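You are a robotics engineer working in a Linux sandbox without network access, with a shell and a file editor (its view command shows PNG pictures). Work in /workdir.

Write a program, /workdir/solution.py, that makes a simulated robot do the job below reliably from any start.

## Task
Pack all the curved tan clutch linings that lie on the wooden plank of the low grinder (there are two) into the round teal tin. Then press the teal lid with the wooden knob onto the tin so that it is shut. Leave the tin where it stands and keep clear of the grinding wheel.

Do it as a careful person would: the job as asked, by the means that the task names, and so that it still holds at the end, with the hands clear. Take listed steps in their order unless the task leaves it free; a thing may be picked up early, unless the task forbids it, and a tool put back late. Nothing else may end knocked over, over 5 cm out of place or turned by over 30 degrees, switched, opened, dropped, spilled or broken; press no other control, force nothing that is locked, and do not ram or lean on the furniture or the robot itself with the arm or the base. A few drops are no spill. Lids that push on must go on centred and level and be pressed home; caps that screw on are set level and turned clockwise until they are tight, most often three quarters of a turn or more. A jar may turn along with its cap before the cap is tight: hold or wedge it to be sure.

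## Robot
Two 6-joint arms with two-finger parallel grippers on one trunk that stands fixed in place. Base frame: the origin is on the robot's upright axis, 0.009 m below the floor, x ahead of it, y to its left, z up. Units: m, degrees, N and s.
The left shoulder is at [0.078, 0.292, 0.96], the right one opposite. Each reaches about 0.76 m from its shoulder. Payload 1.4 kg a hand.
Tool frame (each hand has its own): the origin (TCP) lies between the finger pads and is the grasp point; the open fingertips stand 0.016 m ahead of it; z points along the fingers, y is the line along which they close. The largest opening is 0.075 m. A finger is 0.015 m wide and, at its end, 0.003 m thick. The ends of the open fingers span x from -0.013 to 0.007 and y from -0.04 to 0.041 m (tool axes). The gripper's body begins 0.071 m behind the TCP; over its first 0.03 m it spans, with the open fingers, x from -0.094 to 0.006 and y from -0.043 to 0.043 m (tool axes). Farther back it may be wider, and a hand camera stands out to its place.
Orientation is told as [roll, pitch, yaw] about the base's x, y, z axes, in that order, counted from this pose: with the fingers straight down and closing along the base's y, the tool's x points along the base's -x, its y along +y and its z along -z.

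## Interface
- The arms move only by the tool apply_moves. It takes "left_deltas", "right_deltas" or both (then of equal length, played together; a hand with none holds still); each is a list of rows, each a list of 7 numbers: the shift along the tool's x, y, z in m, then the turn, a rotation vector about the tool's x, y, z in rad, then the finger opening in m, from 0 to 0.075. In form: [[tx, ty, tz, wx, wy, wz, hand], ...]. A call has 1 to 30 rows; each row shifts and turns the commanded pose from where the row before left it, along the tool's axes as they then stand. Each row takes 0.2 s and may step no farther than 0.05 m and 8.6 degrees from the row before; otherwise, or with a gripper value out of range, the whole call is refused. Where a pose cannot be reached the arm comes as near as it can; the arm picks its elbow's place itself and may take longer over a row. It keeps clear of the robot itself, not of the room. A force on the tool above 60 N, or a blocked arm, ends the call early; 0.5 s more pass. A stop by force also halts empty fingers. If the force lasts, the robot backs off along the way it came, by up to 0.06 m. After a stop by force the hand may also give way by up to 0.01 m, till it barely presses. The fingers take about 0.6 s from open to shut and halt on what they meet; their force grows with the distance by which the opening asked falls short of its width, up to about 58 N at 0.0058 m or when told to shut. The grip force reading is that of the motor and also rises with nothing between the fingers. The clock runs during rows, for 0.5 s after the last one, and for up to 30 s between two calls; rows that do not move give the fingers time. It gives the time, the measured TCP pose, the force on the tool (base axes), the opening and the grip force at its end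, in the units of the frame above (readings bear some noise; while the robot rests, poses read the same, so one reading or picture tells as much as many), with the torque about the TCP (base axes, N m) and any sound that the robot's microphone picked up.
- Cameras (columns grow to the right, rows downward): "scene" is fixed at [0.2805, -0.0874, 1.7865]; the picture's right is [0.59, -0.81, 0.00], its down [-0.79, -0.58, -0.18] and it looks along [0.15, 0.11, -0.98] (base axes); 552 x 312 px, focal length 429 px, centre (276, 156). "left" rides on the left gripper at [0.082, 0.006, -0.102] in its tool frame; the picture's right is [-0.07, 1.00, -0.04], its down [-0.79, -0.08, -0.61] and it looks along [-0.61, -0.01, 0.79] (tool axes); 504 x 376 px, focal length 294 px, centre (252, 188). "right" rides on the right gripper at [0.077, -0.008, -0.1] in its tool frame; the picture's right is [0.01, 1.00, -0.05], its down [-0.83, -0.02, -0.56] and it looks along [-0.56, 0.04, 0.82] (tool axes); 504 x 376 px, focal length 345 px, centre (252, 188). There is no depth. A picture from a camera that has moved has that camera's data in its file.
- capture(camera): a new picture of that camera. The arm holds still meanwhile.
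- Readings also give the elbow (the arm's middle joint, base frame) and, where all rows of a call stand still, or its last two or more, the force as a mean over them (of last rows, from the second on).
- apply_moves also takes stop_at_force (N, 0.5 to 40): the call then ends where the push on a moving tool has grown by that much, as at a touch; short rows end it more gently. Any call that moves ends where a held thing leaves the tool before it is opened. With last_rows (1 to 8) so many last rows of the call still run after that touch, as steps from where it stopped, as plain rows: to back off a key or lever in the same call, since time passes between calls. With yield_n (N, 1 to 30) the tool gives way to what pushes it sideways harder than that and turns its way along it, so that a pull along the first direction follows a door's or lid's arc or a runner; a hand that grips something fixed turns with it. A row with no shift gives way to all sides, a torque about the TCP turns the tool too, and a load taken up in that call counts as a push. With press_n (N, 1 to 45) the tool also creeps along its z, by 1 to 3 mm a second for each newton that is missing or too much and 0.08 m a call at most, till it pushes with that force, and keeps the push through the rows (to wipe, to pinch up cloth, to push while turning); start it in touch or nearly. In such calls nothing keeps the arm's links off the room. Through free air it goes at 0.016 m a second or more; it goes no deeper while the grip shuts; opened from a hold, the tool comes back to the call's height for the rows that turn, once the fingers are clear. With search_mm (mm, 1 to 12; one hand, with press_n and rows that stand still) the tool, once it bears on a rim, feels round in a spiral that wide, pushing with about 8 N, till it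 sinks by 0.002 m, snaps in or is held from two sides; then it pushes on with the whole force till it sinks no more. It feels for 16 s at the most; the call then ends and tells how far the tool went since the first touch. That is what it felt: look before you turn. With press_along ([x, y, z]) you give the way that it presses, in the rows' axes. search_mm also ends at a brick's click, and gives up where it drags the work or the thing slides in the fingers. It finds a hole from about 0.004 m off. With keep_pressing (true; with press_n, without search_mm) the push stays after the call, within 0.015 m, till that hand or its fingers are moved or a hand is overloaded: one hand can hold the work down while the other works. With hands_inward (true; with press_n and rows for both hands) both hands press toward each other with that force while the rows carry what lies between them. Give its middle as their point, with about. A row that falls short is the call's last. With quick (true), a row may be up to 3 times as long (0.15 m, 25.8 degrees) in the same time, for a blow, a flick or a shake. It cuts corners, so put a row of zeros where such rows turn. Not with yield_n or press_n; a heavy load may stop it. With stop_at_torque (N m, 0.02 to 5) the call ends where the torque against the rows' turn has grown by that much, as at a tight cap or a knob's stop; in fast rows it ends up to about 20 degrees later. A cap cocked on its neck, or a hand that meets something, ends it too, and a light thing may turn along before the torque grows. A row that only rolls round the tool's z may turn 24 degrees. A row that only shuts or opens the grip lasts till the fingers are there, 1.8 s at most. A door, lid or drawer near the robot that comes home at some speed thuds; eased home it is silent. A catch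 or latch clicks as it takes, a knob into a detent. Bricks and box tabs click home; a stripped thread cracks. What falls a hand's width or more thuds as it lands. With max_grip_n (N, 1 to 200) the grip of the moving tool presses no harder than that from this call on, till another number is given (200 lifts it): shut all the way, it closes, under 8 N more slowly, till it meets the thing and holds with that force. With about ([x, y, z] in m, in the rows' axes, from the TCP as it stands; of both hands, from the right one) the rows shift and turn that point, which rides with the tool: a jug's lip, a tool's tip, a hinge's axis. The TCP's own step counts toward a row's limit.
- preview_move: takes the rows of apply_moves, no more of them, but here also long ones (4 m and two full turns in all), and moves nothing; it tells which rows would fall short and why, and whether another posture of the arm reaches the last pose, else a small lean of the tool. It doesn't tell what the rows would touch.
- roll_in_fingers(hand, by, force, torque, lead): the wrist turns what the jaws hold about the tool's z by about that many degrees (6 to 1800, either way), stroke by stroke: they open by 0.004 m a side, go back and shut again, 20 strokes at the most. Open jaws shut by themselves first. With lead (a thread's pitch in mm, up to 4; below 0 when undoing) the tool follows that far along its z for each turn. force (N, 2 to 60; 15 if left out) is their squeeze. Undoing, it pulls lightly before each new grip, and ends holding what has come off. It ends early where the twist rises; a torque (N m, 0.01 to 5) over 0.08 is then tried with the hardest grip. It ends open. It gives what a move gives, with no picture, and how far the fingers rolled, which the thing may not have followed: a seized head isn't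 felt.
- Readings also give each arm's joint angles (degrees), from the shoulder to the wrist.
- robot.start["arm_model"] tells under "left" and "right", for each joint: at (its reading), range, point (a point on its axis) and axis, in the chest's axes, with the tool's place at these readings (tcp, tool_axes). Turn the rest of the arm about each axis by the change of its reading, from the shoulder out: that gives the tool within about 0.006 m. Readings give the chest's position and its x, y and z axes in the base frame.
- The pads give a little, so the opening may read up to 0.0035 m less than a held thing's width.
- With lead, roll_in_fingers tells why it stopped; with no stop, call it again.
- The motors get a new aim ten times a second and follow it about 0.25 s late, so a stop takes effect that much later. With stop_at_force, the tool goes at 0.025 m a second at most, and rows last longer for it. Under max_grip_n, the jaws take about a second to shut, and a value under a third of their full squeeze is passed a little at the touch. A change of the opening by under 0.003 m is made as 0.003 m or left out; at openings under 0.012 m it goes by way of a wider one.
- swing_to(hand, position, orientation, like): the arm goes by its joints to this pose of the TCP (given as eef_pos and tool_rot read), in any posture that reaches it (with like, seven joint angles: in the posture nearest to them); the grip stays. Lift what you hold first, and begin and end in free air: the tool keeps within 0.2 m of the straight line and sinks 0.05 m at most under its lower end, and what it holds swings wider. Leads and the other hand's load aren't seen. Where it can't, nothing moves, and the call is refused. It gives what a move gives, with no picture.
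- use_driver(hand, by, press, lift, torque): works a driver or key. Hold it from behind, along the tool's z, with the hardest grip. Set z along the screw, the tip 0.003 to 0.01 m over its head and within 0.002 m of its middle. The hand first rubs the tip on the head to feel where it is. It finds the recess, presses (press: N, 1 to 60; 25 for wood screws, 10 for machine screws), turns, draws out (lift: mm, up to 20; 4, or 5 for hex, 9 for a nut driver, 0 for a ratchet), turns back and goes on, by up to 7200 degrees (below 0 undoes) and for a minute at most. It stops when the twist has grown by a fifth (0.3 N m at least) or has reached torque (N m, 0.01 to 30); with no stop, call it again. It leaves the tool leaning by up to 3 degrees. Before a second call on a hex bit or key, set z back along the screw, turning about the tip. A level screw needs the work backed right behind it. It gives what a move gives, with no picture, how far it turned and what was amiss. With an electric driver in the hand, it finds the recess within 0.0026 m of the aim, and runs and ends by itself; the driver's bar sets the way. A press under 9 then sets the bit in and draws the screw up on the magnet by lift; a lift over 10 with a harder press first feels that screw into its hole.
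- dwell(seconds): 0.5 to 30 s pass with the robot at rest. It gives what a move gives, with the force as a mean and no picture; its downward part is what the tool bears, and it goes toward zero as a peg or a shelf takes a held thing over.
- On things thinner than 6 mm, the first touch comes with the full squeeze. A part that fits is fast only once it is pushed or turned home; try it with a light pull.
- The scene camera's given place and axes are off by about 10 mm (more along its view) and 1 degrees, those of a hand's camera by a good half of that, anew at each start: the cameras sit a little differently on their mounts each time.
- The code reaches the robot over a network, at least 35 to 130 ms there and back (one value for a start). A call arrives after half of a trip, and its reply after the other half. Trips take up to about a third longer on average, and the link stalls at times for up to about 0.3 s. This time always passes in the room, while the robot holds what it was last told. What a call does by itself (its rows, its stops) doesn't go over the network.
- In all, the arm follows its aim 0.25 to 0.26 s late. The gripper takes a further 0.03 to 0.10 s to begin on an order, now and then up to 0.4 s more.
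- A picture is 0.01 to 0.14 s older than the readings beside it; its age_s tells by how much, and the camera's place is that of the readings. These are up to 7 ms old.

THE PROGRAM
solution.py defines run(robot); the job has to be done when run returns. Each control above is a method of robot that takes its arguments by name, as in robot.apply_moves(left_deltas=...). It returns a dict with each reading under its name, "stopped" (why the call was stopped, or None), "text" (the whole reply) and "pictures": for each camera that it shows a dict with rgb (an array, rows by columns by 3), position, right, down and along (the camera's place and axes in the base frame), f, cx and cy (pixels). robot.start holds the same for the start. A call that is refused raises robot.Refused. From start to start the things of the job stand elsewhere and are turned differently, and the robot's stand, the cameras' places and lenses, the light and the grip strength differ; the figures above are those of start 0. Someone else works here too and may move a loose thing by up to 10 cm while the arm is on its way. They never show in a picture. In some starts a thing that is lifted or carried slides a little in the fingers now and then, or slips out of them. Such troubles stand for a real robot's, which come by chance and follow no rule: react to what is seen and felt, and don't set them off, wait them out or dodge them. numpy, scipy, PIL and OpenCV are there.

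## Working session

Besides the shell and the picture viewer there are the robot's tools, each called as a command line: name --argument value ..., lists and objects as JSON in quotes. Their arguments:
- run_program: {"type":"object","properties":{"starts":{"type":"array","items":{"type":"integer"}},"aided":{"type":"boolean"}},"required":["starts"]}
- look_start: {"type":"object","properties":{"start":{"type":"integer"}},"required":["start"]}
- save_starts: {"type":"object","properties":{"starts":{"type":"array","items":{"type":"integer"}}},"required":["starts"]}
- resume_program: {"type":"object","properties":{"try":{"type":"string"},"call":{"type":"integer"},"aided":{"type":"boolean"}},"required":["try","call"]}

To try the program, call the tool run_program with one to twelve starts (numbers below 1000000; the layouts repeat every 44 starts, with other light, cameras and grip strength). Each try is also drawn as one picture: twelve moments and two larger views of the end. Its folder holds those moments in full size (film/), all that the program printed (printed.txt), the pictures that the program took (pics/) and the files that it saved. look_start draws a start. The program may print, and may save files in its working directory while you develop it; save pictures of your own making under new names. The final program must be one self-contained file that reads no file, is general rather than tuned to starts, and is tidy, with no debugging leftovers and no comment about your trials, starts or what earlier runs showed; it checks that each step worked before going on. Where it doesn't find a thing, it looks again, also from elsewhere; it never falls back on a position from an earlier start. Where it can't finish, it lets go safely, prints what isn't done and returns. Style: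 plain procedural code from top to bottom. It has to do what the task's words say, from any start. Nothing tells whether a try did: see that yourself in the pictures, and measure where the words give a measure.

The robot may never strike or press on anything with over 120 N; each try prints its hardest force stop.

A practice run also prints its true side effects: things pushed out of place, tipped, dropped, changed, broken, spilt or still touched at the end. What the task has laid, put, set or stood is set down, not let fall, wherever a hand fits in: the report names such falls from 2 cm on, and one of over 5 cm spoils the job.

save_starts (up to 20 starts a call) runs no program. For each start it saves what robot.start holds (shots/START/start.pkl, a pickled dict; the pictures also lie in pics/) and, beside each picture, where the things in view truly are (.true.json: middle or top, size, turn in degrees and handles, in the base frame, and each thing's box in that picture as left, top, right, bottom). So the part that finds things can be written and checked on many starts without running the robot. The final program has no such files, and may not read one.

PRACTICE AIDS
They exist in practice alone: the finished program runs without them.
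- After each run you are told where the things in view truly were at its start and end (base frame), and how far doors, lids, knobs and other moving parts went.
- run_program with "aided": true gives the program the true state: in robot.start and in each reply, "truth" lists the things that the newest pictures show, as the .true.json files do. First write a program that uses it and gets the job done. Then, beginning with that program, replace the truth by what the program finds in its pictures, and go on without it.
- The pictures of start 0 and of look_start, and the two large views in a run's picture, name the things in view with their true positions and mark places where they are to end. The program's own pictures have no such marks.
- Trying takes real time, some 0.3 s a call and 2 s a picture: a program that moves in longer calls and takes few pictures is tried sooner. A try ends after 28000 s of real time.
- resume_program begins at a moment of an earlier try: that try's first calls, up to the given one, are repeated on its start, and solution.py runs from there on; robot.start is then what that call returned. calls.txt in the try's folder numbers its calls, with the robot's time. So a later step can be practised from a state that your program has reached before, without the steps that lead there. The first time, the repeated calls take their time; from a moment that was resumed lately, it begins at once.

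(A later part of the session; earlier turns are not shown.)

```bash
cd /workdir && wc -l src/*.py && cat src/p1.py src/p2.py
```

```text
   43 src/devtail.py
  294 src/p1.py
  218 src/p2.py
  412 src/p3.py
  239 src/p4.py
  172 src/p5.py
   23 src/p9.py
 1401 total
"""Pack the two clutch linings into the teal tin and press its lid on.

The arms' readings are some degrees off, so every hand picture is matched against the outlines
of the tin, the lid and the blue ring on the grinding wheel. A Kalman filter turns these matches
into the things' places and the arms' joint errors. Every pose and path is planned against a
solid model of the grinder, the tin, the lid and the other arm. Lengths are in m, angles in rad.
"""
from contextlib import suppress
from types import SimpleNamespace as Record

import cv2
import numpy as np
from numpy.linalg import inv, norm
from scipy.ndimage import uniform_filter1d
from scipy.spatial.distance import cdist
from scipy.spatial.transform import Rotation

X, Y, UP = np.eye(3)
RANDOM = np.random.default_rng(0)
NO_LOAD = np.zeros((0, 4))
ROUGH_HAND = np.array([[-0.02, 0, -0.04, 0.07], [0, 0, -0.13, 0.11]])  # two balls round a whole hand
JOINTS = [0, 1, 3, 4, 5, 6]
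OPEN = 0.075
TRUNK_RADIUS = 0.17

TIN_RADIUS, TIN_HEIGHT = 0.0477, 0.05
LID_RADIUS, LID_HEIGHT, KNOB_HEIGHT = 0.0501, 0.044, 0.039
LID_HOME = -0.014  # height of the shut lid's lower edge over the tin's rim
LID_WEIGHT = 0.9  # N
LID_STROKE = [(0.013, 0.006, 0.1), (0.004, 0.006, 0.1), (-0.001, 0.006, 0.1), (-0.003, 0.002, 0.1), (-0.005, -0.003, 0.09),
              (-0.008, -0.002, 0.04), (-0.011, -0.001, 0)]  # height, distance short of the tin's axis, and tilt
LID_PROFILE = np.array([[50.1, 0.5], [50.1, 15.5], [49.3, 17.3], [46.5, 20], [43, 21.2], [35, 22.3],
                        [22, 23.4], [8, 24]]) / 1000  # radius and height, from skirt to knob
LINING_RADIUS, LINING_HALF_ARC, LINING_WIDTH, LINING_HEIGHT = 0.054, 0.61, 0.02, 0.013
LINING_BOX = np.array([[-0.031, -0.01, -0.03], [0.031, 0.01, LINING_HEIGHT]])
HUB = np.array([0, 0, 0.125])  # grinder frame: origin on the plank under the wheel, x to the motor
GRINDER_PARTS = [(0.1, -0.013, 0.013), (0.04, -0.02, 0), (0.018, -0.04, 0), (0.01, -0.048, 0),
                 (0.1, 0.06, 0.45)]  # radius and extent along the shaft: wheel, flange, nut, shaft, motor
PLANK_LOW, PLANK_HIGH = np.array([-0.195, -0.09, -0.05]), np.array([0.6, 0.17, 0])
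PLANK_END = np.array([-0.11, 0.03, 0])  # middle of the plank's free part
MARGINS = {"grinder": (0.006, 0.013), "tin": (-0.004, 0.005), "lid": (-0.004, 0.005),
           "lining": (-0.003, 0.004)}  # the gaps that count as none and as ample
FRICTION = np.radians([0.2, 0.75, 0.5, 0.45, 0.37, 0.33])  # how far each joint trails its command
DEAD_BAND = np.array([1.2, 2, 2, 4, 3, 5]) / 1000  # joint moves too small to be worth a change of lead
STIFFNESS = np.array([80, 80, 80, 11, 10, 10])  # N m for each rad by which a command leads its joint
FINGER_OUTLINE = np.array([[6, 55.5, -36], [6, 45.4, -11.3], [6, 40.7, 16], [6, 38.2, 16],
                           [-7.2, 38.2, 16.7], [-44.1, 38.2, -35.5]]) / 1000  # open, tool frame


class Stuck(Exception):
    """The job cannot be carried on."""


# ---------------------------------------------------------------- geometry

def unit(v):
    return v / (norm(v, axis=-1, keepdims=True) + 1e-12)


def along(amounts, axis):
    return np.multiply.outer(amounts, axis)


def xyz(x, y, z):
    return np.stack(np.broadcast_arrays(x, y, z), -1)


def polar(radius, angle, height):
    return xyz(radius * np.cos(angle), radius * np.sin(angle), height)


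def frame(shift=(0, 0, 0), turn=(0, 0, 0)):
    """One or many 4x4 poses from shifts and rotation vectors."""
    shift, turn = np.broadcast_arrays(shift, turn)
    pose = np.tile(np.eye(4), (shift.size // 3, 1, 1))
    pose[:, :3, :3] = Rotation.from_rotvec(turn.astype(float).reshape(-1, 3)).as_matrix()
    pose[:, :3, 3] = shift.reshape(-1, 3)
    return pose.reshape(shift.shape[:-1] + (4, 4))


def carry(pose, points):
    return points @ np.swapaxes(pose[..., :3, :3], -1, -2) + pose[..., None, :3, 3]


def turn_of(pose):
    return Rotation.from_matrix(pose[..., :3, :3]).as_rotvec()


def steps_between(poses):
    """Shifts and rotation vectors from each pose to the next."""
    steps = inv(poses[:-1]) @ poses[1:]
    return steps[:, :3, 3], turn_of(steps)


def subdivide(corners, counts):
    parts = [np.linspace(a, b, n, endpoint=False) for a, b, n in zip(corners, corners[1:], counts)]
    return np.vstack(parts + [corners[-1]])


def slopes(function, x):
    return (function(x + 1e-5 * np.eye(len(x))) - function(x)).T / 1e-5


def scatter(count, low, high):
    return RANDOM.uniform(low, high, (count, len(low)))


def search(score, candidates, spread, rounds=7, shrink=0.65):
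    """Climb from the best candidates by ever smaller random steps. Gives the winner and its score."""
    for step in range(rounds + 1):
        batches = np.array_split(candidates, 1 + len(candidates) // 500)
        scores = np.concatenate([score(batch) for batch in batches])
        best = candidates[np.argsort(-scores)[:max(3, int(24 * shrink ** (1.6 * step)))]]
        children = np.repeat(best, 240 // len(best), 0)
        candidates = np.vstack([best, children + RANDOM.normal(size=children.shape) * spread * shrink ** step])
    return best[0], scores.max()


# ---------------------------------------------------------------- arms

def read_pose(reply, hand):
    pose = frame(reply[hand + "_eef_pos"])
    turn = Rotation.from_euler("xyz", reply[hand + "_tool_rot"], degrees=True)
    pose[:3, :3] = turn.as_matrix() @ np.diag([-1, 1, -1])
    return pose


def read_camera(picture):
    axes = np.column_stack([picture["right"], picture["down"], picture["along"]])
    return frame(picture["position"], turn_of(axes))


def links(arm, q):
    """How each link is displaced from the model's posture at the joint angles q."""
    poses = [np.eye(4)]
    for i, (point, axis) in enumerate(zip(arm.point, arm.axis)):
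        poses.append(poses[-1] @ frame(point, along(q[..., i] - arm.at[i], axis)) @ frame(-point))
    return poses[1:]


def forward(arm, q):
    return links(arm, q)[-1] @ arm.tool


def inverse(arm, pose):
    """Joint angles for tool poses, and the length of reach that is left over."""
    x, y, z = pose[..., :3, 0], pose[..., :3, 1], pose[..., :3, 2]
    wrist = pose[..., :3, 3] + pose[..., :3, :3] @ arm.wrist - arm.point[0]
    heading = np.arctan2(wrist[..., 1], wrist[..., 0])
    out, side = polar(1, heading, 0), polar(1, heading + np.pi / 2, 0)
    lean = np.arcsin(np.clip((z * side).sum(-1), -1, 1))
    pitch = np.arctan2(z[..., 2], (z * out).sum(-1))
    hinge = np.cross(polar(np.cos(pitch), heading, np.sin(pitch)), side)
    roll = np.arctan2((y * hinge).sum(-1), -(x * hinge).sum(-1))
    upper, fore, last = arm.lengths
    shoulder = arm.point[1] - arm.point[0]
    ahead = norm(wrist[..., :2], axis=-1) - norm(shoulder[:2]) - last * np.cos(pitch)
    above = wrist[..., 2] - shoulder[2] - last * np.sin(pitch)
    span = np.hypot(ahead, above)
    bend = np.arccos(np.clip((span ** 2 - upper ** 2 - fore ** 2) / (2 * upper * fore), -1, 1))
    lift = np.arctan2(above, ahead) + np.arctan2(fore * np.sin(bend), upper + fore * np.cos(bend))
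    angles = np.stack([heading, lift, bend, pitch - lift + bend, lean, roll], -1)
    return angles * arm.sign + arm.zero, upper + fore - span


def lead_for(arm, force):
    """By how much the joints' commands must lead for the hand to exert this upward force."""
    return force * slopes(lambda q: forward(arm, q)[..., 2, 3], arm.q) / STIFFNESS


def read_arm(start, hand):
    model = {key: np.array(value, float) for key, value in start["arm_model"][hand].items()}
    chest = np.array(start["chest position"])
    point = model["point"][JOINTS] + chest
    tool = frame(model["tcp"] + chest, turn_of(model["tool_axes"].T))
    wrist = point[5] + tool[:3, 2] * ((point[4] - point[5]) @ tool[:3, 2])
    arm = Record(hand=hand, point=point, axis=unit(model["axis"][JOINTS]), tool=tool, sign=1, zero=0,
                 at=np.radians(model["at"][JOINTS]), limits=np.radians(model["range"][JOINTS]).T,
                 wrist=carry(inv(tool), wrist)[0],
                 lengths=norm(np.diff([*point[1:4], wrist], axis=0), axis=1),
                 width=start[hand + "_width"], grip=OPEN,
                 load=NO_LOAD, lift=0, source=None, misses=0, postures=[], slots=[], doubt=0.03, grey=(0.02, 0.08),
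                 lead=np.array([-FRICTION, FRICTION]), rising=np.zeros(6, int))
    angles = inverse(arm, forward(arm, np.array([arm.at, arm.at + 0.05])))[0]
    arm.sign = np.sign(angles[1] - angles[0])
    arm.zero = arm.at - arm.sign * angles[0]
    arm.q = arm.aim = inverse(arm, read_pose(start, hand))[0]
    picture = start["pictures"][hand]
    arm.mount = inv(read_pose(start, hand)) @ read_camera(picture)
    arm.field = np.array([picture["cx"], picture["cy"]]) / picture["f"]
    return arm


def hand_balls(arm, width):
    """Balls (x, y, z, radius) in the tool frame that stand for the gripper and its camera."""
    balls = []
    levels = [-0.064, -0.053, -0.04, -0.025, -0.011, 0.016]
    for z in np.r_[np.linspace(0.015, -0.04, 11), -0.047, -0.054, -0.063]:
        back = np.interp(z, levels, [-0.093, -0.093, -0.059, -0.039, -0.027, -0.007])
        thick = np.interp(z, levels, [0.025, 0.023, 0.018, 0.012, 0.006, 0.002])
        outer = [(x, thick) for x in np.linspace(back, 0.005, 2 + int(-back / 0.016))]
        for x, y in outer + [(back, 0.001), (0.005, 0.001)]:
            balls += [[x, side * (width / 2 + y), z, 0.001] for side in (-1, 1)]
    balls += [[x, y, -0.078, 0.009] for x in np.linspace(-0.086, -0.002, 5) for y in np.linspace(-0.035, 0.035, 5)]
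    balls += [[-0.044, 0, z, 0.031] for z in np.linspace(-0.105, -0.18, 4)] + [[-0.084, 0, -0.097, 0.014]]
    camera = arm.mount[:3, 3] - 0.014 * arm.mount[:3, 2]
    balls += [[*point, 0.007] for point in np.linspace([-0.01, 0, -0.118], camera, 6, endpoint=False)]
    return np.array(balls + [[*camera, 0.021]])


def body(arm, q, balls):
    """Centres and radii of the forearm's balls and of the given ones that ride on the tool."""
    poses = links(arm, q)
    wrist = carry(arm.tool, arm.wrist)[0]
    motor = unit(arm.point[4] - wrist)
    housing = np.array([wrist + 0.045 * motor, wrist + 0.07 * motor, (arm.point[3] + wrist) / 2 + 0.02 * motor])
    centres = [carry(poses[2], np.linspace(arm.point[2], arm.point[3], 6)), carry(poses[3], housing),
               carry(poses[5] @ arm.tool, balls[:, :3])]
    return np.concatenate(centres, -2), np.r_[[0.046] * 6, [0.04] * 3, balls[:, 3]]


# ---------------------------------------------------------------- what is known

def add_unknowns(w, blend, shift, spread):
    """Add six numbers to the filter: a blend of earlier ones plus an uncertain shift."""
    size = len(w.x)
    grow = np.vstack([np.eye(size), blend])
    w.x, w.cov = grow @ w.x, grow @ w.cov @ grow.T
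    slot = np.arange(size, size + 6)
    w.x[slot] += shift
    w.cov[slot, slot] += np.square(spread)
    return slot


def error_blend(w, arm, q):
    """Joint errors at a posture as a blend of those at pictured postures, and how far they may differ."""
    postures = np.array(arm.postures + [q])
    apart = cdist(postures, postures)
    kinship = 0.045 ** 2 + 0.012 ** 2 * np.exp(-apart / 1.5) + 0.0005 ** 2 * np.eye(len(apart))
    weights = np.linalg.solve(kinship[:-1, :-1], kinship[:-1, -1])
    blend = np.zeros((6, len(w.x)))
    for slot, weight in zip(arm.slots, weights):
        blend[range(6), slot] = weight
    return blend, np.sqrt(kinship[-1, -1] - weights @ kinship[:-1, -1])


def note_posture(w, arm):
    if not arm.postures or norm(arm.q - arm.postures[-1]) > 0.001:
        blend, spread = error_blend(w, arm, arm.q)
        arm.slots.append(add_unknowns(w, blend, 0, spread))
        arm.postures.append(arm.q)


def joint_error(w, arm, q):
    return error_blend(w, arm, q)[0] @ w.x


def true_joints(w, arm):
    return arm.q + joint_error(w, arm, arm.q)


def tool_pose(w, arm):
    return forward(arm, true_joints(w, arm))


def camera_pose(view, x):
    return forward(view.arm, view.q + x[..., view.slot]) @ view.arm.mount


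def thing_pose(w, name, x=None):
    x = w.x if x is None else x
    thing = w.things[name]
    pose = frame(x[..., thing.slot[:3]], x[..., thing.slot[3:]])
    if thing.holder:
        arm = thing.holder
        return forward(arm, arm.q + x @ error_blend(w, arm, arm.q)[0].T) @ thing.anchor @ pose
    return pose


def place_of(w, name):
    return thing_pose(w, name)[:3, 3]


def eye_height(w, camera):
    """How far a camera is above the plank."""
    return camera[..., 2, 3] - (place_of(w, "grinder")[2] if "grinder" in w.things else 0)


def loosen(w, name, across, upward=0.0, tilt=0.0):
    """Allow for a thing having moved."""
    slot = w.things[name].slot
    w.cov[slot, slot] += np.square([across, across, upward, tilt, tilt, 0])


# ---------------------------------------------------------------- pictures

def read_view(picture):
    rgb = cv2.GaussianBlur(np.float32(picture["rgb"]), (0, 0), 0.7)
    cyan = (rgb[..., 1] + rgb[..., 2]) / 2
    cool = cyan - rgb[..., 0]
    sharp = cv2.GaussianBlur(norm(np.dstack(np.gradient(rgb, axis=(0, 1))), axis=-1), (0, 0), 1.2)
    return Record(rgb=rgb, cool=cool, sharp=sharp, teal=np.clip((cool / (cyan + 15) - 0.08) / 0.3, 0, 1),
                  f=picture["f"], centre=np.array([picture["cx"], picture["cy"]]) - 0.5)


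def project(view, points):
    return view.centre + view.f * points[..., :2] / np.maximum(points[..., 2:], 1e-3)


def sample(image, pixels, outside=np.nan):
    grid = np.float32(pixels.reshape(-1, pixels.shape[-2], 2))
    values = cv2.remap(image, grid, None, cv2.INTER_LINEAR, borderValue=[outside] * 3)
    return values.reshape(pixels.shape[:-1] + image.shape[2:])


def edge_points(lines, eye):
    """Middles of the lines' pieces, and the directions that lead out of the shape as the eye sees it."""
    points = np.concatenate([(line[..., 1:, :] + line[..., :-1, :]) / 2 for line in lines], -2)
    steps = np.concatenate([np.diff(line, axis=-2) for line in lines], -2)
    return points, unit(np.cross(steps, eye[..., None, :] - points))


def outline(name, seen):
    """Border of a thing's teal or blue part, or the tin's rim, given its pose in the camera's frame."""
    eye, angle = inv(seen)[..., :3, 3], np.linspace(0, 2 * np.pi, 41)
    if name == "grinder":
        return edge_points([HUB + xyz(-0.0127, 0.051 * np.sin(angle), 0.051 * np.cos(angle))], eye)
    if name == "rim":
        return edge_points([polar(TIN_RADIUS - 0.0004, angle, TIN_HEIGHT)], eye)
    radius = TIN_RADIUS if name == "tin" else LID_RADIUS
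    away = np.maximum(norm(eye[..., :2], axis=-1, keepdims=True), 1e-3)
    facing = np.arctan2(eye[..., 1:2], eye[..., :1])
    half = np.arccos(np.minimum(radius / away, 1))
    near = facing + half * np.linspace(-1, 1, 25)
    wall = np.linspace(0.002, TIN_HEIGHT, 9) if name == "tin" else np.linspace(*LID_PROFILE[:2, 1], 4)
    lines = [polar(radius, near, wall[0]), polar(radius, facing + half, wall), polar(radius, facing - half, wall[::-1])]
    if name == "tin":
        return edge_points(lines + [polar(radius, near[..., ::-1], TIN_HEIGHT)], eye)
    far = np.pi - (np.pi - half) * np.cos(np.linspace(0.05, np.pi - 0.05, 37))
    drop = np.maximum(eye[..., 2:, None], 0.03) - LID_PROFILE[1:, 1]
    crest = LID_PROFILE[1 + np.argmax((LID_PROFILE[1:, 0] - (away * np.cos(far))[..., None]) / drop, -1)]
    return edge_points(lines + [polar(crest[..., 0], facing + far, crest[..., 1])], eye)


def outline_score(view, name, seen):
    """Up to 1: how much more teal there is just inside the outline than outside, or how sharp the rim is."""
    points, outward = outline(name, seen)
    def probe(image, gap):
        return sample(image, project(view, carry(seen, points + outward * gap)))
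    if name == "rim":
        return np.nan_to_num(np.tanh(probe(view.sharp, 0) / 20)).mean(-1)
    return np.nan_to_num(sum(probe(view.teal, -gap) - probe(view.teal, gap) for gap in (0.0015, 0.005))).mean(-1) / 2


def cover(w, view, skip=None):
    """For each pixel, the distance beyond which an arm or a known thing blocks the sight."""
    to_camera = inv(camera_pose(view, w.x))
    depth = np.full(view.teal.shape, 9, np.float32)
    for arm, q, slot, width in view.arms:
        centres, radii = body(arm, q + w.x[slot], hand_balls(arm, width))
        centres = carry(to_camera, centres)
        for centre, radius, pixel in zip(centres, radii, project(view, centres)):
            if centre[2] > radius + 0.025:
                size = int(view.f * (radius + 0.005) / centre[2])
                cv2.circle(depth, np.int32(pixel).tolist(), size, float(norm(centre) - radius), -1)
    angle = np.linspace(0, 2 * np.pi, 32)[:, None]
    hulls = {"tin": polar(TIN_RADIUS + 0.002, angle, [0, TIN_HEIGHT + 0.001]),
             "lid": polar(np.array([0.052, 0.052, 0.025]), angle, [-0.001, 0.019, 0.025]),
             "grinder": HUB + xyz([-0.013, 0.013], 0.102 * np.sin(angle), 0.102 * np.cos(angle))}
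    solids = [carry(to_camera @ thing_pose(w, name), hulls[name].reshape(-1, 3)) for name in w.things if name != skip]
    blocks = [(points, norm(points.mean(0))) for points in solids]
    if eye_height(w, inv(to_camera)) < 0.005:
        edge = xyz(np.linspace(PLANK_LOW[0], PLANK_HIGH[0], 200)[:, None], PLANK_LOW[1] + 0.015, [-0.05, 0.005])
        blocks.append((carry(to_camera @ thing_pose(w, "grinder"), edge.reshape(-1, 3)), 0))
    for points, distance in blocks:
        ahead = points[points[:, 2] > 0.01]
        if len(ahead) > 2:
            hull = cv2.convexHull(np.int32(project(view, ahead).round()))
            depth = np.minimum(depth, cv2.fillConvexPoly(np.full_like(depth, 9), hull, float(distance)))
    return depth


def in_sight(view, depth, points):
    return sample(depth, project(view, points), 0) > norm(points, axis=-1)


def find_edges(view, name, pixels, normals, reach):
    """Pixels to go along each normal to the outline's edge, and whether there is one."""
    steps = np.arange(-reach, reach + 0.1, 0.2)
    def profile(image, shift):
        return sample(image, pixels[:, None] + normals[:, None] * (steps + shift)[:, None])
    border = np.nan_to_num(profile(view.teal, -2.5) - profile(view.teal, 2.5)) > 0.3
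    fall = (profile(view.cool, -1) - profile(view.cool, 1)) * border
    edge = np.nan_to_num(profile(view.sharp, 0) if name == "rim" else fall)
    best = edge.argmax(1)
    return steps[best], (edge.max(1) > 3) & (best > 0) & (best < len(steps) - 1)


def gain(cov, slope, variance):
    return np.linalg.solve(slope @ cov @ slope.T + np.eye(len(slope)) * variance, slope @ cov).T


def together(w, x):
    """Whether the lid and the tin are so near that one must lie on the other."""
    return {"lid", "tin"} <= set(w.things) and norm((thing_pose(w, "lid", x) - thing_pose(w, "tin", x))[:3, 3]) < 0.085


def track(w, view, name, moved=0.0):
    """Look for an outline near where it is expected. If it is there, learn from it."""
    thing = "tin" if name == "rim" else name
    def seen(x):
        return inv(camera_pose(view, x)) @ thing_pose(w, thing, x)
    def deviation(x):
        step = inv(expected) @ seen(x)
        return np.concatenate([step[..., :3, 3], turn_of(step)], -1)
    def score(c):
        return (outline_score(view, name, expected @ frame(c[:, :3], c[:, 3:]))
                - 0.01 * norm(c / np.sqrt(np.diag(doubt) + 1e-8), axis=1))
    cov, across = w.cov.copy(), w.things[thing].slot[:2]
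    cov[across, across] += moved ** 2
    expected, depth = seen(w.x), cover(w, view, thing)
    slope = slopes(deviation, w.x)
    doubt = slope @ cov @ slope.T
    unsure = np.trace(doubt[:3, :3]) > 0.04 ** 2 or name == "rim"
    least_shown = 0.5 if unsure else 0.25
    if in_sight(view, depth, carry(expected, outline(name, expected)[0])).mean() < least_shown:
        return False
    options = RANDOM.multivariate_normal(np.zeros(6), 2 * doubt, 6000 if moved else 1000)
    best = search(score, options, np.minimum(np.diag(doubt) ** 0.5, [0.004] * 3 + [0.04] * 3), 5)[0]
    x = w.x + gain(cov, slope, np.square([0.001] * 3 + [0.02] * 3)) @ best
    for reach in (8, 5, 3, 3):
        points, outward = outline(name, seen(x))
        pixels = project(view, carry(seen(x), points))
        normals = unit(project(view, carry(seen(x), points + 1e-4 * outward)) - pixels)
        gaps, found = find_edges(view, name, pixels, normals, reach)
        merged = sample(view.teal, pixels + 3 * normals, 0) > 0.6
        visible = in_sight(view, depth, carry(seen(x), points)) & (found | ~merged)
        use = visible & found
        if use.sum() < 14 or visible.mean() < least_shown:
            return False
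        slope = slopes(lambda x: (project(view, carry(seen(x), points[use])) * normals[use]).sum(-1), x)
        surprise, misses = gaps[use] + slope @ (x - w.x), gaps[use]
        for _ in range(5):
            weight = gain(cov, slope, 1.5 ** 2 * (1 + (3 * misses / reach) ** 2) ** 2)
            misses = surprise - slope @ weight @ surprise
        x = w.x + weight @ surprise
    share = np.where(abs(misses) < 1.2, 1, -0.5).sum() / visible.sum()
    debug_track(**locals())  # DEV
    if share < (0.48 if unsure else 0.15 if together(w, w.x) else 0.3) or moved and together(w, x) and not together(w, w.x):
        return False
    cov -= weight @ slope @ cov
    w.x, w.cov = x, (cov + cov.T) / 2
    return True


def discover(w, view, name):
    """Search for a thing whose place is unknown. The tin and the grinder stand level with the others."""
    beside = "tin" if "tin" in w.things else "lid"
    to_camera, near = inv(camera_pose(view, w.x)), place_of(w, beside) + (0.03 if name == "lid" else 0) * UP
    extent = np.array({"lid": [0.2, 0.2, 0.035, 0.5, 0.5, 0], "tin": [0.28, 0.28, 0.02, 0, 0, 0],
                       "grinder": [0.28, 0.28, 0.02, 0, 0, np.pi]}[name])
    def score(c):
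        seen = to_camera @ frame(near + c[:, :3], c[:, 3:])
        possible = {"lid": True, "tin": norm(c[:, :2], axis=1) > 0.09,
                    "grinder": (seen[:, :3, 0] * seen[:, :3, 3]).sum(1) > 0.05}
        return outline_score(view, name, seen) * possible[name]
    best, quality = search(score, scatter(40000, -extent, extent), extent * [0.03, 0.03, 0.3, 0.3, 0.3, 0.08], 9)
    if quality < 0.3:
        return False
    blend, spread = np.zeros((6, len(w.x))), extent * [0.1, 0.1, 0.6, 0.3, 0.3, 0.1]
    best[:3] += near
    if name != "lid":
        blend[2, w.things[beside].slot[2]], best[2], spread[2] = 1, 0, 3e-4
    w.things[name] = Record(slot=add_unknowns(w, blend, best, spread), holder=None)
    if not track(w, view, name):
        del w.things[name]
    return name in w.things


def find_lid(picture):
    """The lid's rough place from the scene camera, or None."""
    view, camera = read_view(picture), read_camera(picture)
    rows, columns = np.nonzero(cv2.blur(view.teal, (13, 13)) > 0.3)
    if not len(rows):
        return None
    pick = RANDOM.integers(len(rows), size=20000)
    def place(c):
        rays = xyz(*((c[..., :2] - view.centre) / view.f).T, 1) @ camera[:3, :3].T
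        return camera[:3, 3] + rays * (c[..., 2:] - camera[2, 3]) / rays[..., 2:]
    def score(c):
        return outline_score(view, "lid", inv(camera) @ frame(place(c))) * (norm(place(c)[:, :2], axis=1) < 0.85)
    candidates = xyz(columns[pick], rows[pick], RANDOM.uniform(0.4, 0.7, len(pick)))
    best, quality = search(score, candidates, [1.5, 1.5, 0.02])
    return place(best) if quality > 0.3 else None


def calibrate_mount(arm, views):
    """Shift the hand's camera on its mount until the open fingers' outline fits all the pictures."""
    finger = subdivide(FINGER_OUTLINE, [10, 10, 2, 4, 14])
    points, outward = edge_points([finger, (finger * [1, -1, 1])[::-1]], arm.mount[:3, 3])
    def score(shifts):
        seen = inv(frame(shifts) @ arm.mount)
        inner, outer = (project(views[0], carry(seen, points + outward * side)) for side in (-gap, gap))
        steps = [norm(sample(view.rgb, inner, 0) - sample(view.rgb, outer, 0), axis=-1) for view in views]
        return np.log1p(np.array(steps) / 6).mean((0, 2))
    gap = 0.001
    shift = search(score, RANDOM.normal(size=(5000, 3)) * [0.005, 0.005, 0.009] @ arm.mount[:3, :3].T, 0.0015)[0]
    gap = 0.0004
    shift = search(score, shift + RANDOM.normal(size=(300, 3)) * 0.001, 0.0005)[0]
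    arm.mount = frame(shift) @ arm.mount
```

```bash
cd /workdir && cat src/p3.py
```

```text
# ---------------------------------------------------------------- linings in pictures

def arch(lengthwise, across, sink=0.0):
    """Points of a lining's back, from -1 to 1 each way, with the origin under its middle."""
    angle, radius = np.multiply(lengthwise, LINING_HALF_ARC), LINING_RADIUS - sink
    return xyz(radius * np.sin(angle), np.multiply(across, LINING_WIDTH / 2),
               radius * np.cos(angle) - LINING_RADIUS + LINING_HEIGHT)


def lining_pose(w, spot, x=None):
    """A spot is x, y and heading on the plank, in the grinder's frame."""
    return thing_pose(w, "grinder", x) @ frame(spot * [1, 1, 0], spot * [0, 0, 1])


def add_tan_map(w, view):
    """Brightness and tan colour of each pixel, with the grey wheel as the measure of the colour cast."""
    logs = np.log(view.rgb + 8)
    tint = logs[..., :2] - logs[..., 1:]
    angle = np.linspace(0, 2 * np.pi, 60)
    face = carry(inv(camera_pose(view, w.x)) @ thing_pose(w, "grinder"),
                 HUB + xyz(-0.013, 0.075 * np.sin(angle), 0.075 * np.cos(angle)))
    usable = in_sight(view, cover(w, view, "grinder"), face) & (sample(view.rgb, project(view, face))[:, 1] < 235)
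    if usable.sum() > 8:
        view.arm.grey = np.median(sample(tint, project(view, face))[usable], 0)
    red, yellow = np.moveaxis(tint - view.arm.grey, -1, 0)
    tan = np.clip([(yellow - 0.1) / 0.14, 2 + red / 0.05, 1.5 + (yellow - red) / 0.05], 0, 1).prod(0)
    glare = np.clip((view.rgb[..., 0] / max(view.rgb[..., 0].max(), 230) - 0.88) / 0.06, 0, 1)
    view.tan = np.float32(np.dstack([logs[..., 0], 2 * yellow, np.maximum(tan, 0.6 * glare)]))
    view.depth = cover(w, view)


def lining_evidence(view, seen):
    """For poses in the camera's frame: how much a lining shows there, and what share of it is in sight."""
    border = subdivide(np.array([[-1, -1], [1, -1], [1, 1], [-1, 1], [-1, -1]]), [16, 8, 16, 8])
    middles = (border[1:] + border[:-1]) / 2
    eye = inv(seen)[..., :3, 3]
    points, outward = edge_points([arch(*border.T)], eye)
    deep, inner, outer, beyond = (
        sample(view.tan, project(view, carry(seen, probes))) for probes in
        (arch(*(middles * [0.88, 0.55]).T), points - 0.001 * outward, points + 0.001 * outward, points + 0.004 * outward))
    step, mottle = (uniform_filter1d(np.nan_to_num(inner - other)[..., :2], 3, -2, mode="wrap") for other in (outer, deep))
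    evidence = (0.32 * np.tanh(step[..., 0] / 0.12) + 0.35 * np.tanh(norm(step, axis=-1) / 0.2)
                - 0.2 * np.tanh(norm(mottle, axis=-1) / 0.2) + 0.33 * deep[..., 2] - 0.1 * beyond[..., 2])
    facing = ((arch(*middles.T, -1) - points) * unit(eye[..., None, :] - points)).sum(-1) > 0.15
    visible = facing & in_sight(view, view.depth, carry(seen, points)) & np.isfinite(evidence)
    return np.where(visible, evidence, 0).mean(-1), visible.mean(-1)


def lining_score(w, views, spots):
    poses = lining_pose(w, spots)
    evidence, share = np.sum([lining_evidence(view, inv(camera_pose(view, w.x)) @ poses) for view in views], 0)
    return evidence / (np.maximum(share, 0.6) + 0.3)


def find_linings(w, views, count):
    """Search the whole free end of the plank for up to so many linings."""
    def score(spots):
        spine = carry(lining_pose(w, spots), arch(np.linspace(-0.8, 0.8, 5), 0))
        gaps = distances(w, spine)
        free = np.min([gaps[name].min(1) for name in gaps if name != "plank"], 0) > 0.004
        outside = norm(spine[:, 2] - place_of(w, "tin"), axis=1) > TIN_RADIUS
        return lining_score(w, views, spots) * free * outside
    w.linings = []
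    spots = scatter(40000, [PLANK_LOW[0], PLANK_LOW[1], 0], [0.08, PLANK_HIGH[1], np.pi])
    spots = spots[np.argsort(np.concatenate([score(batch) for batch in np.split(spots, 80)]))[-3000:]]
    for _ in range(count):
        spot, quality = search(score, spots, [0.003, 0.003, 0.1])
        debug(f"lining {spot} {quality:.2f}")  # DEV
        if quality > 0.47:
            w.linings.append(spot)


def sight_lining(w, view, spot):
    """Correct the hand's place by where a lining shows in a close picture. Tells whether it may still be there."""
    def seen(x):
        return inv(camera_pose(view, x)) @ lining_pose(w, spot, x)
    def pixel(x, shift=0):
        return project(view, seen(x)[..., :3, 3] + shift)
    expected = seen(w.x)
    share = lining_evidence(view, expected[None])[1][0]
    if share < 0.35:
        return True
    shift, evidence = search(lambda shifts: lining_evidence(view, frame(shifts) @ expected)[0],
                             RANDOM.normal(size=(1500, 3)) * 0.006, 0.002)
    miss = pixel(w.x, shift) - pixel(w.x)
    debug(f"close look {evidence:.2f} of {share:.2f} off {norm(miss) / view.f * expected[2, 3] * 1000:.1f}")  # DEV
    if evidence < 0.45 * share or norm(miss) / view.f * expected[2, 3] > (0.006 if view.found else 0.012):
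        return False
    slope = slopes(pixel, w.x)
    weight = gain(w.cov, slope, 3 ** 2)
    w.x, w.cov = w.x + weight @ miss, w.cov - weight @ slope @ w.cov
    return True


# ---------------------------------------------------------------- planning

def cylinder(radial, axial, radius, low, high):
    side, end = radial - radius, np.maximum(low - axial, axial - high)
    return np.hypot(np.maximum(side, 0), np.maximum(end, 0)) + np.minimum(np.maximum(side, end), 0)


def box(points, low, high):
    x, y, z = np.moveaxis(np.maximum(low - points, points - high), -1, 0)
    outside = np.sqrt(np.maximum(x, 0) ** 2 + np.maximum(y, 0) ** 2 + np.maximum(z, 0) ** 2)
    return outside + np.minimum(np.maximum(np.maximum(x, y), z), 0)


def distances(w, points):
    """Distance of the points from each solid that stands in the room."""
    if "grinder" not in w.things:
        return {"grinder": points[..., 2] - w.safe_height}
    local = carry(inv(thing_pose(w, "grinder")), points)
    radial = np.hypot(local[..., 1], local[..., 2] - HUB[2])
    parts = [cylinder(radial, local[..., 0], *part) for part in GRINDER_PARTS]
    gaps = {"grinder": np.min(parts, 0), "plank": box(local, PLANK_LOW, PLANK_HIGH)}
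    for name, thing in w.things.items():
        if name != "grinder" and not thing.holder:
            x, y, z = np.moveaxis(carry(inv(thing_pose(w, name)), points), -1, 0)
            radial = np.hypot(x, y)
            if name == "tin":
                gaps[name] = cylinder(radial, z, TIN_RADIUS, -1, TIN_HEIGHT)
            else:
                gaps[name] = np.minimum(cylinder(radial, z, LID_RADIUS, -1, 0.022), cylinder(radial, z, 0.011, 0, LID_HEIGHT))
    if w.linings:
        gaps["lining"] = np.min([box(carry(inv(lining_pose(w, spot)), points), *LINING_BOX) for spot in w.linings], 0)
    return gaps


def room(w, arm, q, width=None, ignore=()):
    """The arm's clearance at true joint angles: 0 is none and 1 is ample."""
    balls = np.vstack([hand_balls(arm, arm.width if width is None else width), arm.load])
    centres, radii = body(arm, q, balls)
    margins = dict(MARGINS, plank=(-0.002, np.where(radii < 0.005, 0.001, 0.01)))
    shares = [((gap - radii - arm.doubt - margins[name][0]) / (margins[name][1] - margins[name][0])).min(-1)
              for name, gap in distances(w, centres).items() if name not in ignore]
    if "other arm" not in ignore:
        other, sizes = body(arm.other, true_joints(w, arm.other), ROUGH_HAND)
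        large = radii > 0.012
        large[9:20] = True
        apart = norm(centres[..., large, None, :] - other, axis=-1) - sizes - radii[large, None]
        shares.append(apart.min((-1, -2)) / 0.02)
    shares.append((norm(centres[..., :2], axis=-1) - radii - TRUNK_RADIUS).min(-1) / 0.012)
    return -np.log(np.exp(-4 * np.clip(shares, -20, 20)).sum(0)) / 4


def joints_for(w, arm, poses):
    """True joint angles for tool poses, and a penalty for those near the end of the arm's range."""
    q, spare = inverse(arm, poses)
    read = q - joint_error(w, arm, arm.q)
    slack = np.minimum(read - arm.limits[0], arm.limits[1] - read).min(-1)
    stretch = np.interp(spare, [-1, 0.003, 0.02, 0.06], [300, 0.8, 0.3, 0])
    return q, stretch + np.interp(slack, [-10, 0.03, 0.15], [500, 0.7, 0])


def escape(w, arm, pose, width):
    """Short steps from a tight pose out to free air, as true joint angles."""
    path = [joints_for(w, arm, pose)[0]]
    heading, best = UP, room(w, arm, path[0], width)
    while (best < 2.5 or eye_height(w, pose @ arm.mount) < 0.025) and len(path) < 20:
        ways = unit(heading + RANDOM.normal(size=(150, 3)) * 0.7)
        q, strain = joints_for(w, arm, frame(0.007 * ways) @ pose)
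        rooms = room(w, arm, q, width) - strain
        pick = np.argmax(np.minimum(rooms, min(best + 1, 3)) + 0.15 * ways @ heading + 0.1 * ways @ UP)
        heading, best, pose = ways[pick], rooms[pick], frame(0.007 * ways[pick]) @ pose
        path.append(q[pick])
    return path


def route(w, arm, goal, width):
    """A clear path to a tool pose, as true joint angles, or None."""
    out, back = escape(w, arm, tool_pose(w, arm), width), escape(w, arm, goal, width)
    a, b = out[-1], back[-1]
    enough = min(2, room(w, arm, np.array([a, b]), width).min() - 0.2)
    def legs(via):
        return np.concatenate([np.linspace(a, via, 12, axis=-2), np.linspace(via, b, 12, axis=-2)], -2)
    def score(via):
        clear = room(w, arm, legs(via).reshape(-1, 6), width).reshape(len(via), -1)
        length = norm(via - a, axis=1) + norm(via - b, axis=1)
        beyond = np.maximum(arm.limits[0] + 0.2 - via, via - arm.limits[1] + 0.2).clip(0).sum(1)
        return np.minimum(clear.min(1), enough) - 0.2 * length - 3 * beyond
    via = (a + b) / 2
    for spread in (0.2, 0.3, 0.3, 0.2, 0.2, 0.1, 0.1):
        if room(w, arm, legs(via), width).min() >= enough:
            break
        options = np.vstack([via, via + RANDOM.normal(size=(60, 6)) * spread])
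        via = options[score(options).argmax()]
    debug(f"route {len(out)} {len(back)} enough {enough:.1f} got {room(w, arm, legs(via), width).min():.1f} ends {room(w, arm, np.array(out), width).min():.1f} {room(w, arm, np.array(back), width).min():.1f}")  # DEV
    return out + [via] + back[::-1] if room(w, arm, legs(via), width).min() >= min(0.7, enough) else None


def downward(heading, pitch, roll=0.0):
    """Tool orientations: the fingers point down, pitched towards the heading and rolled about it."""
    return frame(turn=along(heading, UP)) @ frame(turn=along(roll, X)) @ frame(turn=along(np.pi - pitch, Y))


def pin(turned, tool_point, place):
    """Shift tool poses so that a point of the tool lies at a place."""
    return frame(place) @ turned @ frame(-np.asarray(tool_point))


# ---------------------------------------------------------------- moving

def take_readings(w, reply):
    for arm in w.arms:
        arm.q = inverse(arm, read_pose(reply, arm.hand))[0]
        arm.width = reply[arm.hand + "_width"]
    w.heard += str(reply.get("heard") or "")


def in_steps(arm, path, pace):
    """Fill in a path of joint angles so that the tool goes no farther than the pace from one to the next."""
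    shifts, turns = steps_between(forward(arm, path))
    return subdivide(path, 1 + np.int32(np.maximum(norm(shifts, axis=1), 0.3 * norm(turns, axis=1)) / pace))


def send(w, arm, aims, **options):
    """Command these joint angles, one a row. If they are cut short, the arm is told to stay where it is."""
    shifts, turns = steps_between(forward(arm, in_steps(arm, np.array([arm.aim, *aims]), 0.035)))
    rows = np.column_stack([shifts, turns, np.full(len(turns), arm.grip)]).tolist()
    arm.aim = aims[-1]
    for first in range(0, len(rows), 30):
        reply = w.robot.apply_moves(**{arm.hand + "_deltas": rows[first:first + 30]}, **options)
        take_readings(w, reply)
        if reply.get("heard"): debug(f"HEARD {reply['heard']}")  # DEV
        if reply["stopped"] or "out of reach" in reply["text"]:
            debug(f"STOPPED {reply['stopped']} {[l for l in reply['text'].splitlines() if 'out of reach' in l]}")  # DEV
            arm.aim = arm.q
            with suppress(w.robot.Refused):
                take_readings(w, w.robot.swing_to(hand=arm.hand, position=reply[arm.hand + "_eef_pos"],
                                                  orientation=reply[arm.hand + "_tool_rot"],
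                                                  like=reply[arm.hand + "_joint angles"]))
            return False
    return True


def follow(w, arm, path):
    """Go through true joint angles, slowly where it is tight. The command leads each joint by its friction."""
    path = np.array([true_joints(w, arm), *path])
    rooms = room(w, arm, path)
    wheel_gap(w, arm, path)  # DEV
    paces = np.interp(np.minimum(rooms[:-1], rooms[1:]), [1, 3], [0.008, 0.025])
    read = np.array([arm.q] + [q - joint_error(w, arm, q - path[0] + arm.q) for q in path[1:]])
    leads = arm.lead + lead_for(arm, arm.lift)
    lead, turning, aims, driven = np.clip(arm.aim - arm.q, *leads), arm.q, [], np.zeros(6, bool)
    for target in in_steps(arm, read, paces)[1:]:
        moves = abs(target - turning) > DEAD_BAND
        arm.rising = np.where(moves, target > turning, arm.rising).astype(int)
        turning = np.where(moves, target, turning)
        lead = np.where(moves, leads[arm.rising, range(6)], lead)
        driven |= moves
        aims.append(target + lead)
    if not send(w, arm, aims):
        return False
    arm.lead[arm.rising[driven], driven] += 0.3 * (read[-1] - arm.q)[driven].clip(-0.012, 0.012)
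    arm.lead = arm.lead.clip(along([-2.2, 0.3], FRICTION), along([-0.3, 2.2], FRICTION))
    return True


def glide(w, arm, goal, within=0.002, blocked=0.014):
    """Go straight to a near pose and correct what is left over. Tells whether the hand got there."""
    for _ in range(4):
        here = tool_pose(w, arm)
        (shift,), (turn,) = steps_between(np.array([here, goal]))
        debug(f"  glide {(goal - here)[:3, 3].round(4) * 1000} {np.degrees(norm(turn)):.1f}")  # DEV
        if max(norm(shift), 0.1 * norm(turn)) < within:
            break
        shares = np.linspace(0, 1, 2 + int(norm(shift) / 0.008))[1:]
        poses = here @ frame(along(shares, shift), along(shares, turn))
        if not follow(w, arm, inverse(arm, poses)[0]) or norm((goal - tool_pose(w, arm))[:3, 3]) > blocked:
            debug(f"BLOCKED {(goal - tool_pose(w, arm))[:3, 3].round(4) * 1000}")  # DEV
            return False
    return True


def travel(w, arm, goal, width=None):
    """Go to a pose by a clear path. The fingers narrow once they are in free air, and widen only on arrival."""
    width = arm.grip if width is None else width
    if width < arm.grip:
        out = escape(w, arm, tool_pose(w, arm), arm.width)
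        if len(out) > 1 and not follow(w, arm, out):
            return False
        arm.grip = arm.width = width
    path = route(w, arm, goal, arm.width)
    if path is None or not follow(w, arm, path):
        return False
    if width > arm.grip:
        set_fingers(w, arm, width)
    return True


def set_fingers(w, arm, width, **options):
    arm.grip = width
    send(w, arm, [arm.aim] * 2, **options)


def rest(w, arm):
    """Draw the hand back in front of its own shoulder."""
    goal = pin(downward(0, 0), [0, 0, 0], arm.point[0] + [0.28, 0, -0.03])
    if norm((tool_pose(w, arm) - goal)[:3, 3]) > 0.04:
        travel(w, arm, goal, OPEN)


# ---------------------------------------------------------------- looking

def capture(w, camera):
    return w.robot.capture(camera=camera)["pictures"][camera]


def look(w, arm, view=None):
    """Take a hand picture and learn from it; its `found` names the things that were seen."""
    view = view or read_view(capture(w, arm.hand))
    for each in w.arms:
        note_posture(w, each)
    view.arm, view.q, view.slot = arm, arm.q, arm.slots[-1]
    view.arms = [(each, each.q, each.slots[-1], each.width) for each in w.arms]
    before = tool_pose(w, arm)  # DEV
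    view.found = {name for name in ("grinder", "tin", "lid") if name in w.things and track(w, view, name)}
    for name in ("lid", "tin", "grinder"):
        if name not in w.things:
            if view.found and discover(w, view, name):
                view.found.add(name)
        elif name not in view.found and track(w, view, name, 0 if name == "grinder" or w.things[name].holder else 0.04):
            debug(f"second search found {name}")  # DEV
            view.found.add(name)
    over_rim = eye_height(w, camera_pose(view, w.x)) > TIN_HEIGHT + 0.01
    if over_rim and not arm.doubt and "tin" in w.things and not together(w, w.x) and track(w, view, "rim"):
        view.found.add("tin")
    if len(view.found) > 1:
        arm.doubt = 0
    if "grinder" in w.things:
        add_tan_map(w, view)
    debug(f"look {arm.hand} {sorted(view.found)} hand shift {(tool_pose(w, arm) - before)[:3, 3].round(4) * 1000}", w, view)  # DEV
    return view


def unblocked(w, eyes, points, ignore):
    """Which of the points can be seen from each of the eyes."""
    rays = np.linspace(points, eyes[:, None], 20, axis=-2)[..., 1:-4, :]
    gaps = [gap.min(-1) for name, gap in distances(w, rays).items() if name not in ("plank", "lining", *ignore)]
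    return np.min(gaps, 0) > 0.004 if gaps else np.ones(rays.shape[:2], bool)


def viewpoint(w, arm, points, elevation, distance, ignore=(), avoid=()):
    """A tool pose whose camera sees the points past its fingers, from about this elevation and distance."""
    middle = points.mean(0)
    def poses(c):
        return pin(downward(*c.T[:3]), carry(arm.mount, xyz(c.T[3], c.T[4], 1) * c[:, 5:]), middle)
    def score(c):
        camera = poses(c) @ arm.mount
        eye = camera[:, :3, 3]
        x, y, z = np.moveaxis(carry(inv(camera), points), -1, 0)
        inside = np.clip(np.min([arm.field[0] - abs(x / z), arm.field[1] + y / z, -0.05 - y / z], 0) / 0.1, -1, 1)
        seen = np.minimum(inside, unblocked(w, eye, points, ignore))
        q, strain = joints_for(w, arm, poses(c))
        stale = sum(np.maximum(1 - norm(eye - old, axis=1) / 0.12, 0) for old in avoid)
        return (4 * seen.mean(1) + np.minimum(room(w, arm, q, OPEN), 3) - 3 * strain - stale
                - 3 * abs(np.arcsin(unit(eye - middle)[:, 2]) - elevation) - 6 * abs(c[:, 5] - distance)
                - 0.1 * norm(q - arm.q, axis=1))
    low = [-2.5, -0.5, -0.6, -0.3, -0.4, distance - 0.02]
    high = [2.5, 1.2, 0.6, 0.3, -0.2, distance + 0.12]
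    best = search(score, scatter(1000, low, high), [0.2, 0.15, 0.15, 0.08, 0.04, 0.02], 5)[0]
    return poses(best[None])[0]


def look_around(w, views, wanted):
    """Look from one new place after another until each of the wanted things has been seen twice."""
    eyes, first = [], len(views)
    for arm in (w.arms[0], w.arms[0], w.arms[1]) * 3:
        middle = carry(thing_pose(w, "grinder"), PLANK_END)[0] if "grinder" in w.things else place_of(w, "lid")
        around = middle + polar(0.13, np.arange(8)[:, None] * np.pi / 4, [0, 0.1]).reshape(-1, 3)
        rest(w, arm.other)
        travel(w, arm, viewpoint(w, arm, around, 0.8, 0.36, ("grinder", "tin", "lid"), eyes), OPEN)
        views.append(look(w, arm))
        eyes.append(camera_pose(views[-1], w.x)[:3, 3])
        if all(sum(name in view.found for view in views[first:]) > 1 for name in wanted):
            return
    raise Stuck("could not find the " + ", ".join(wanted))


def survey(w):
    """Calibrate both hand cameras, and find the lid, the tin and the grinder."""
    for arm in w.arms:
        rest(w, arm)
        calibrate_mount(arm, [read_view(w.robot.start["pictures"][arm.hand]), read_view(capture(w, arm.hand))])
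    place = find_lid(capture(w, "scene"))
    if place is None:
        raise Stuck("the lid was not found")
    slot = add_unknowns(w, np.zeros((6, 0)), [*place, 0, 0, 0], [0.025, 0.025, 0.05, 0, 0, 0])
    w.things["lid"] = Record(slot=slot, holder=None)
    views = []
    look_around(w, views, ["lid", "tin", "grinder"])
    return views


def look_for_linings(w, views, count):
    """Look over the plank from further places until so many linings are seen on it."""
    grid = xyz(np.linspace(-0.17, -0.03, 5)[:, None], np.linspace(-0.09, 0.09, 6), 0.01).reshape(-1, 3)
    eyes = []
    for arm in (w.arms[1], w.arms[1], w.arms[0], w.arms[1], w.arms[0]):
        points = carry(thing_pose(w, "grinder"), grid)
        points = points[cdist(points, [place_of(w, "tin"), place_of(w, "lid")]).min(1) > 0.06]
        rest(w, arm.other)
        travel(w, arm, viewpoint(w, arm, points, 0.95, 0.27, avoid=eyes), OPEN)
        views.append(look(w, arm))
        eyes.append(camera_pose(views[-1], w.x)[:3, 3])
        views = [view for view in views if view.found and hasattr(view, "tan")]
        if len(eyes) > 1:
            find_linings(w, views, count)
            if len(w.linings) == count:
                return
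```

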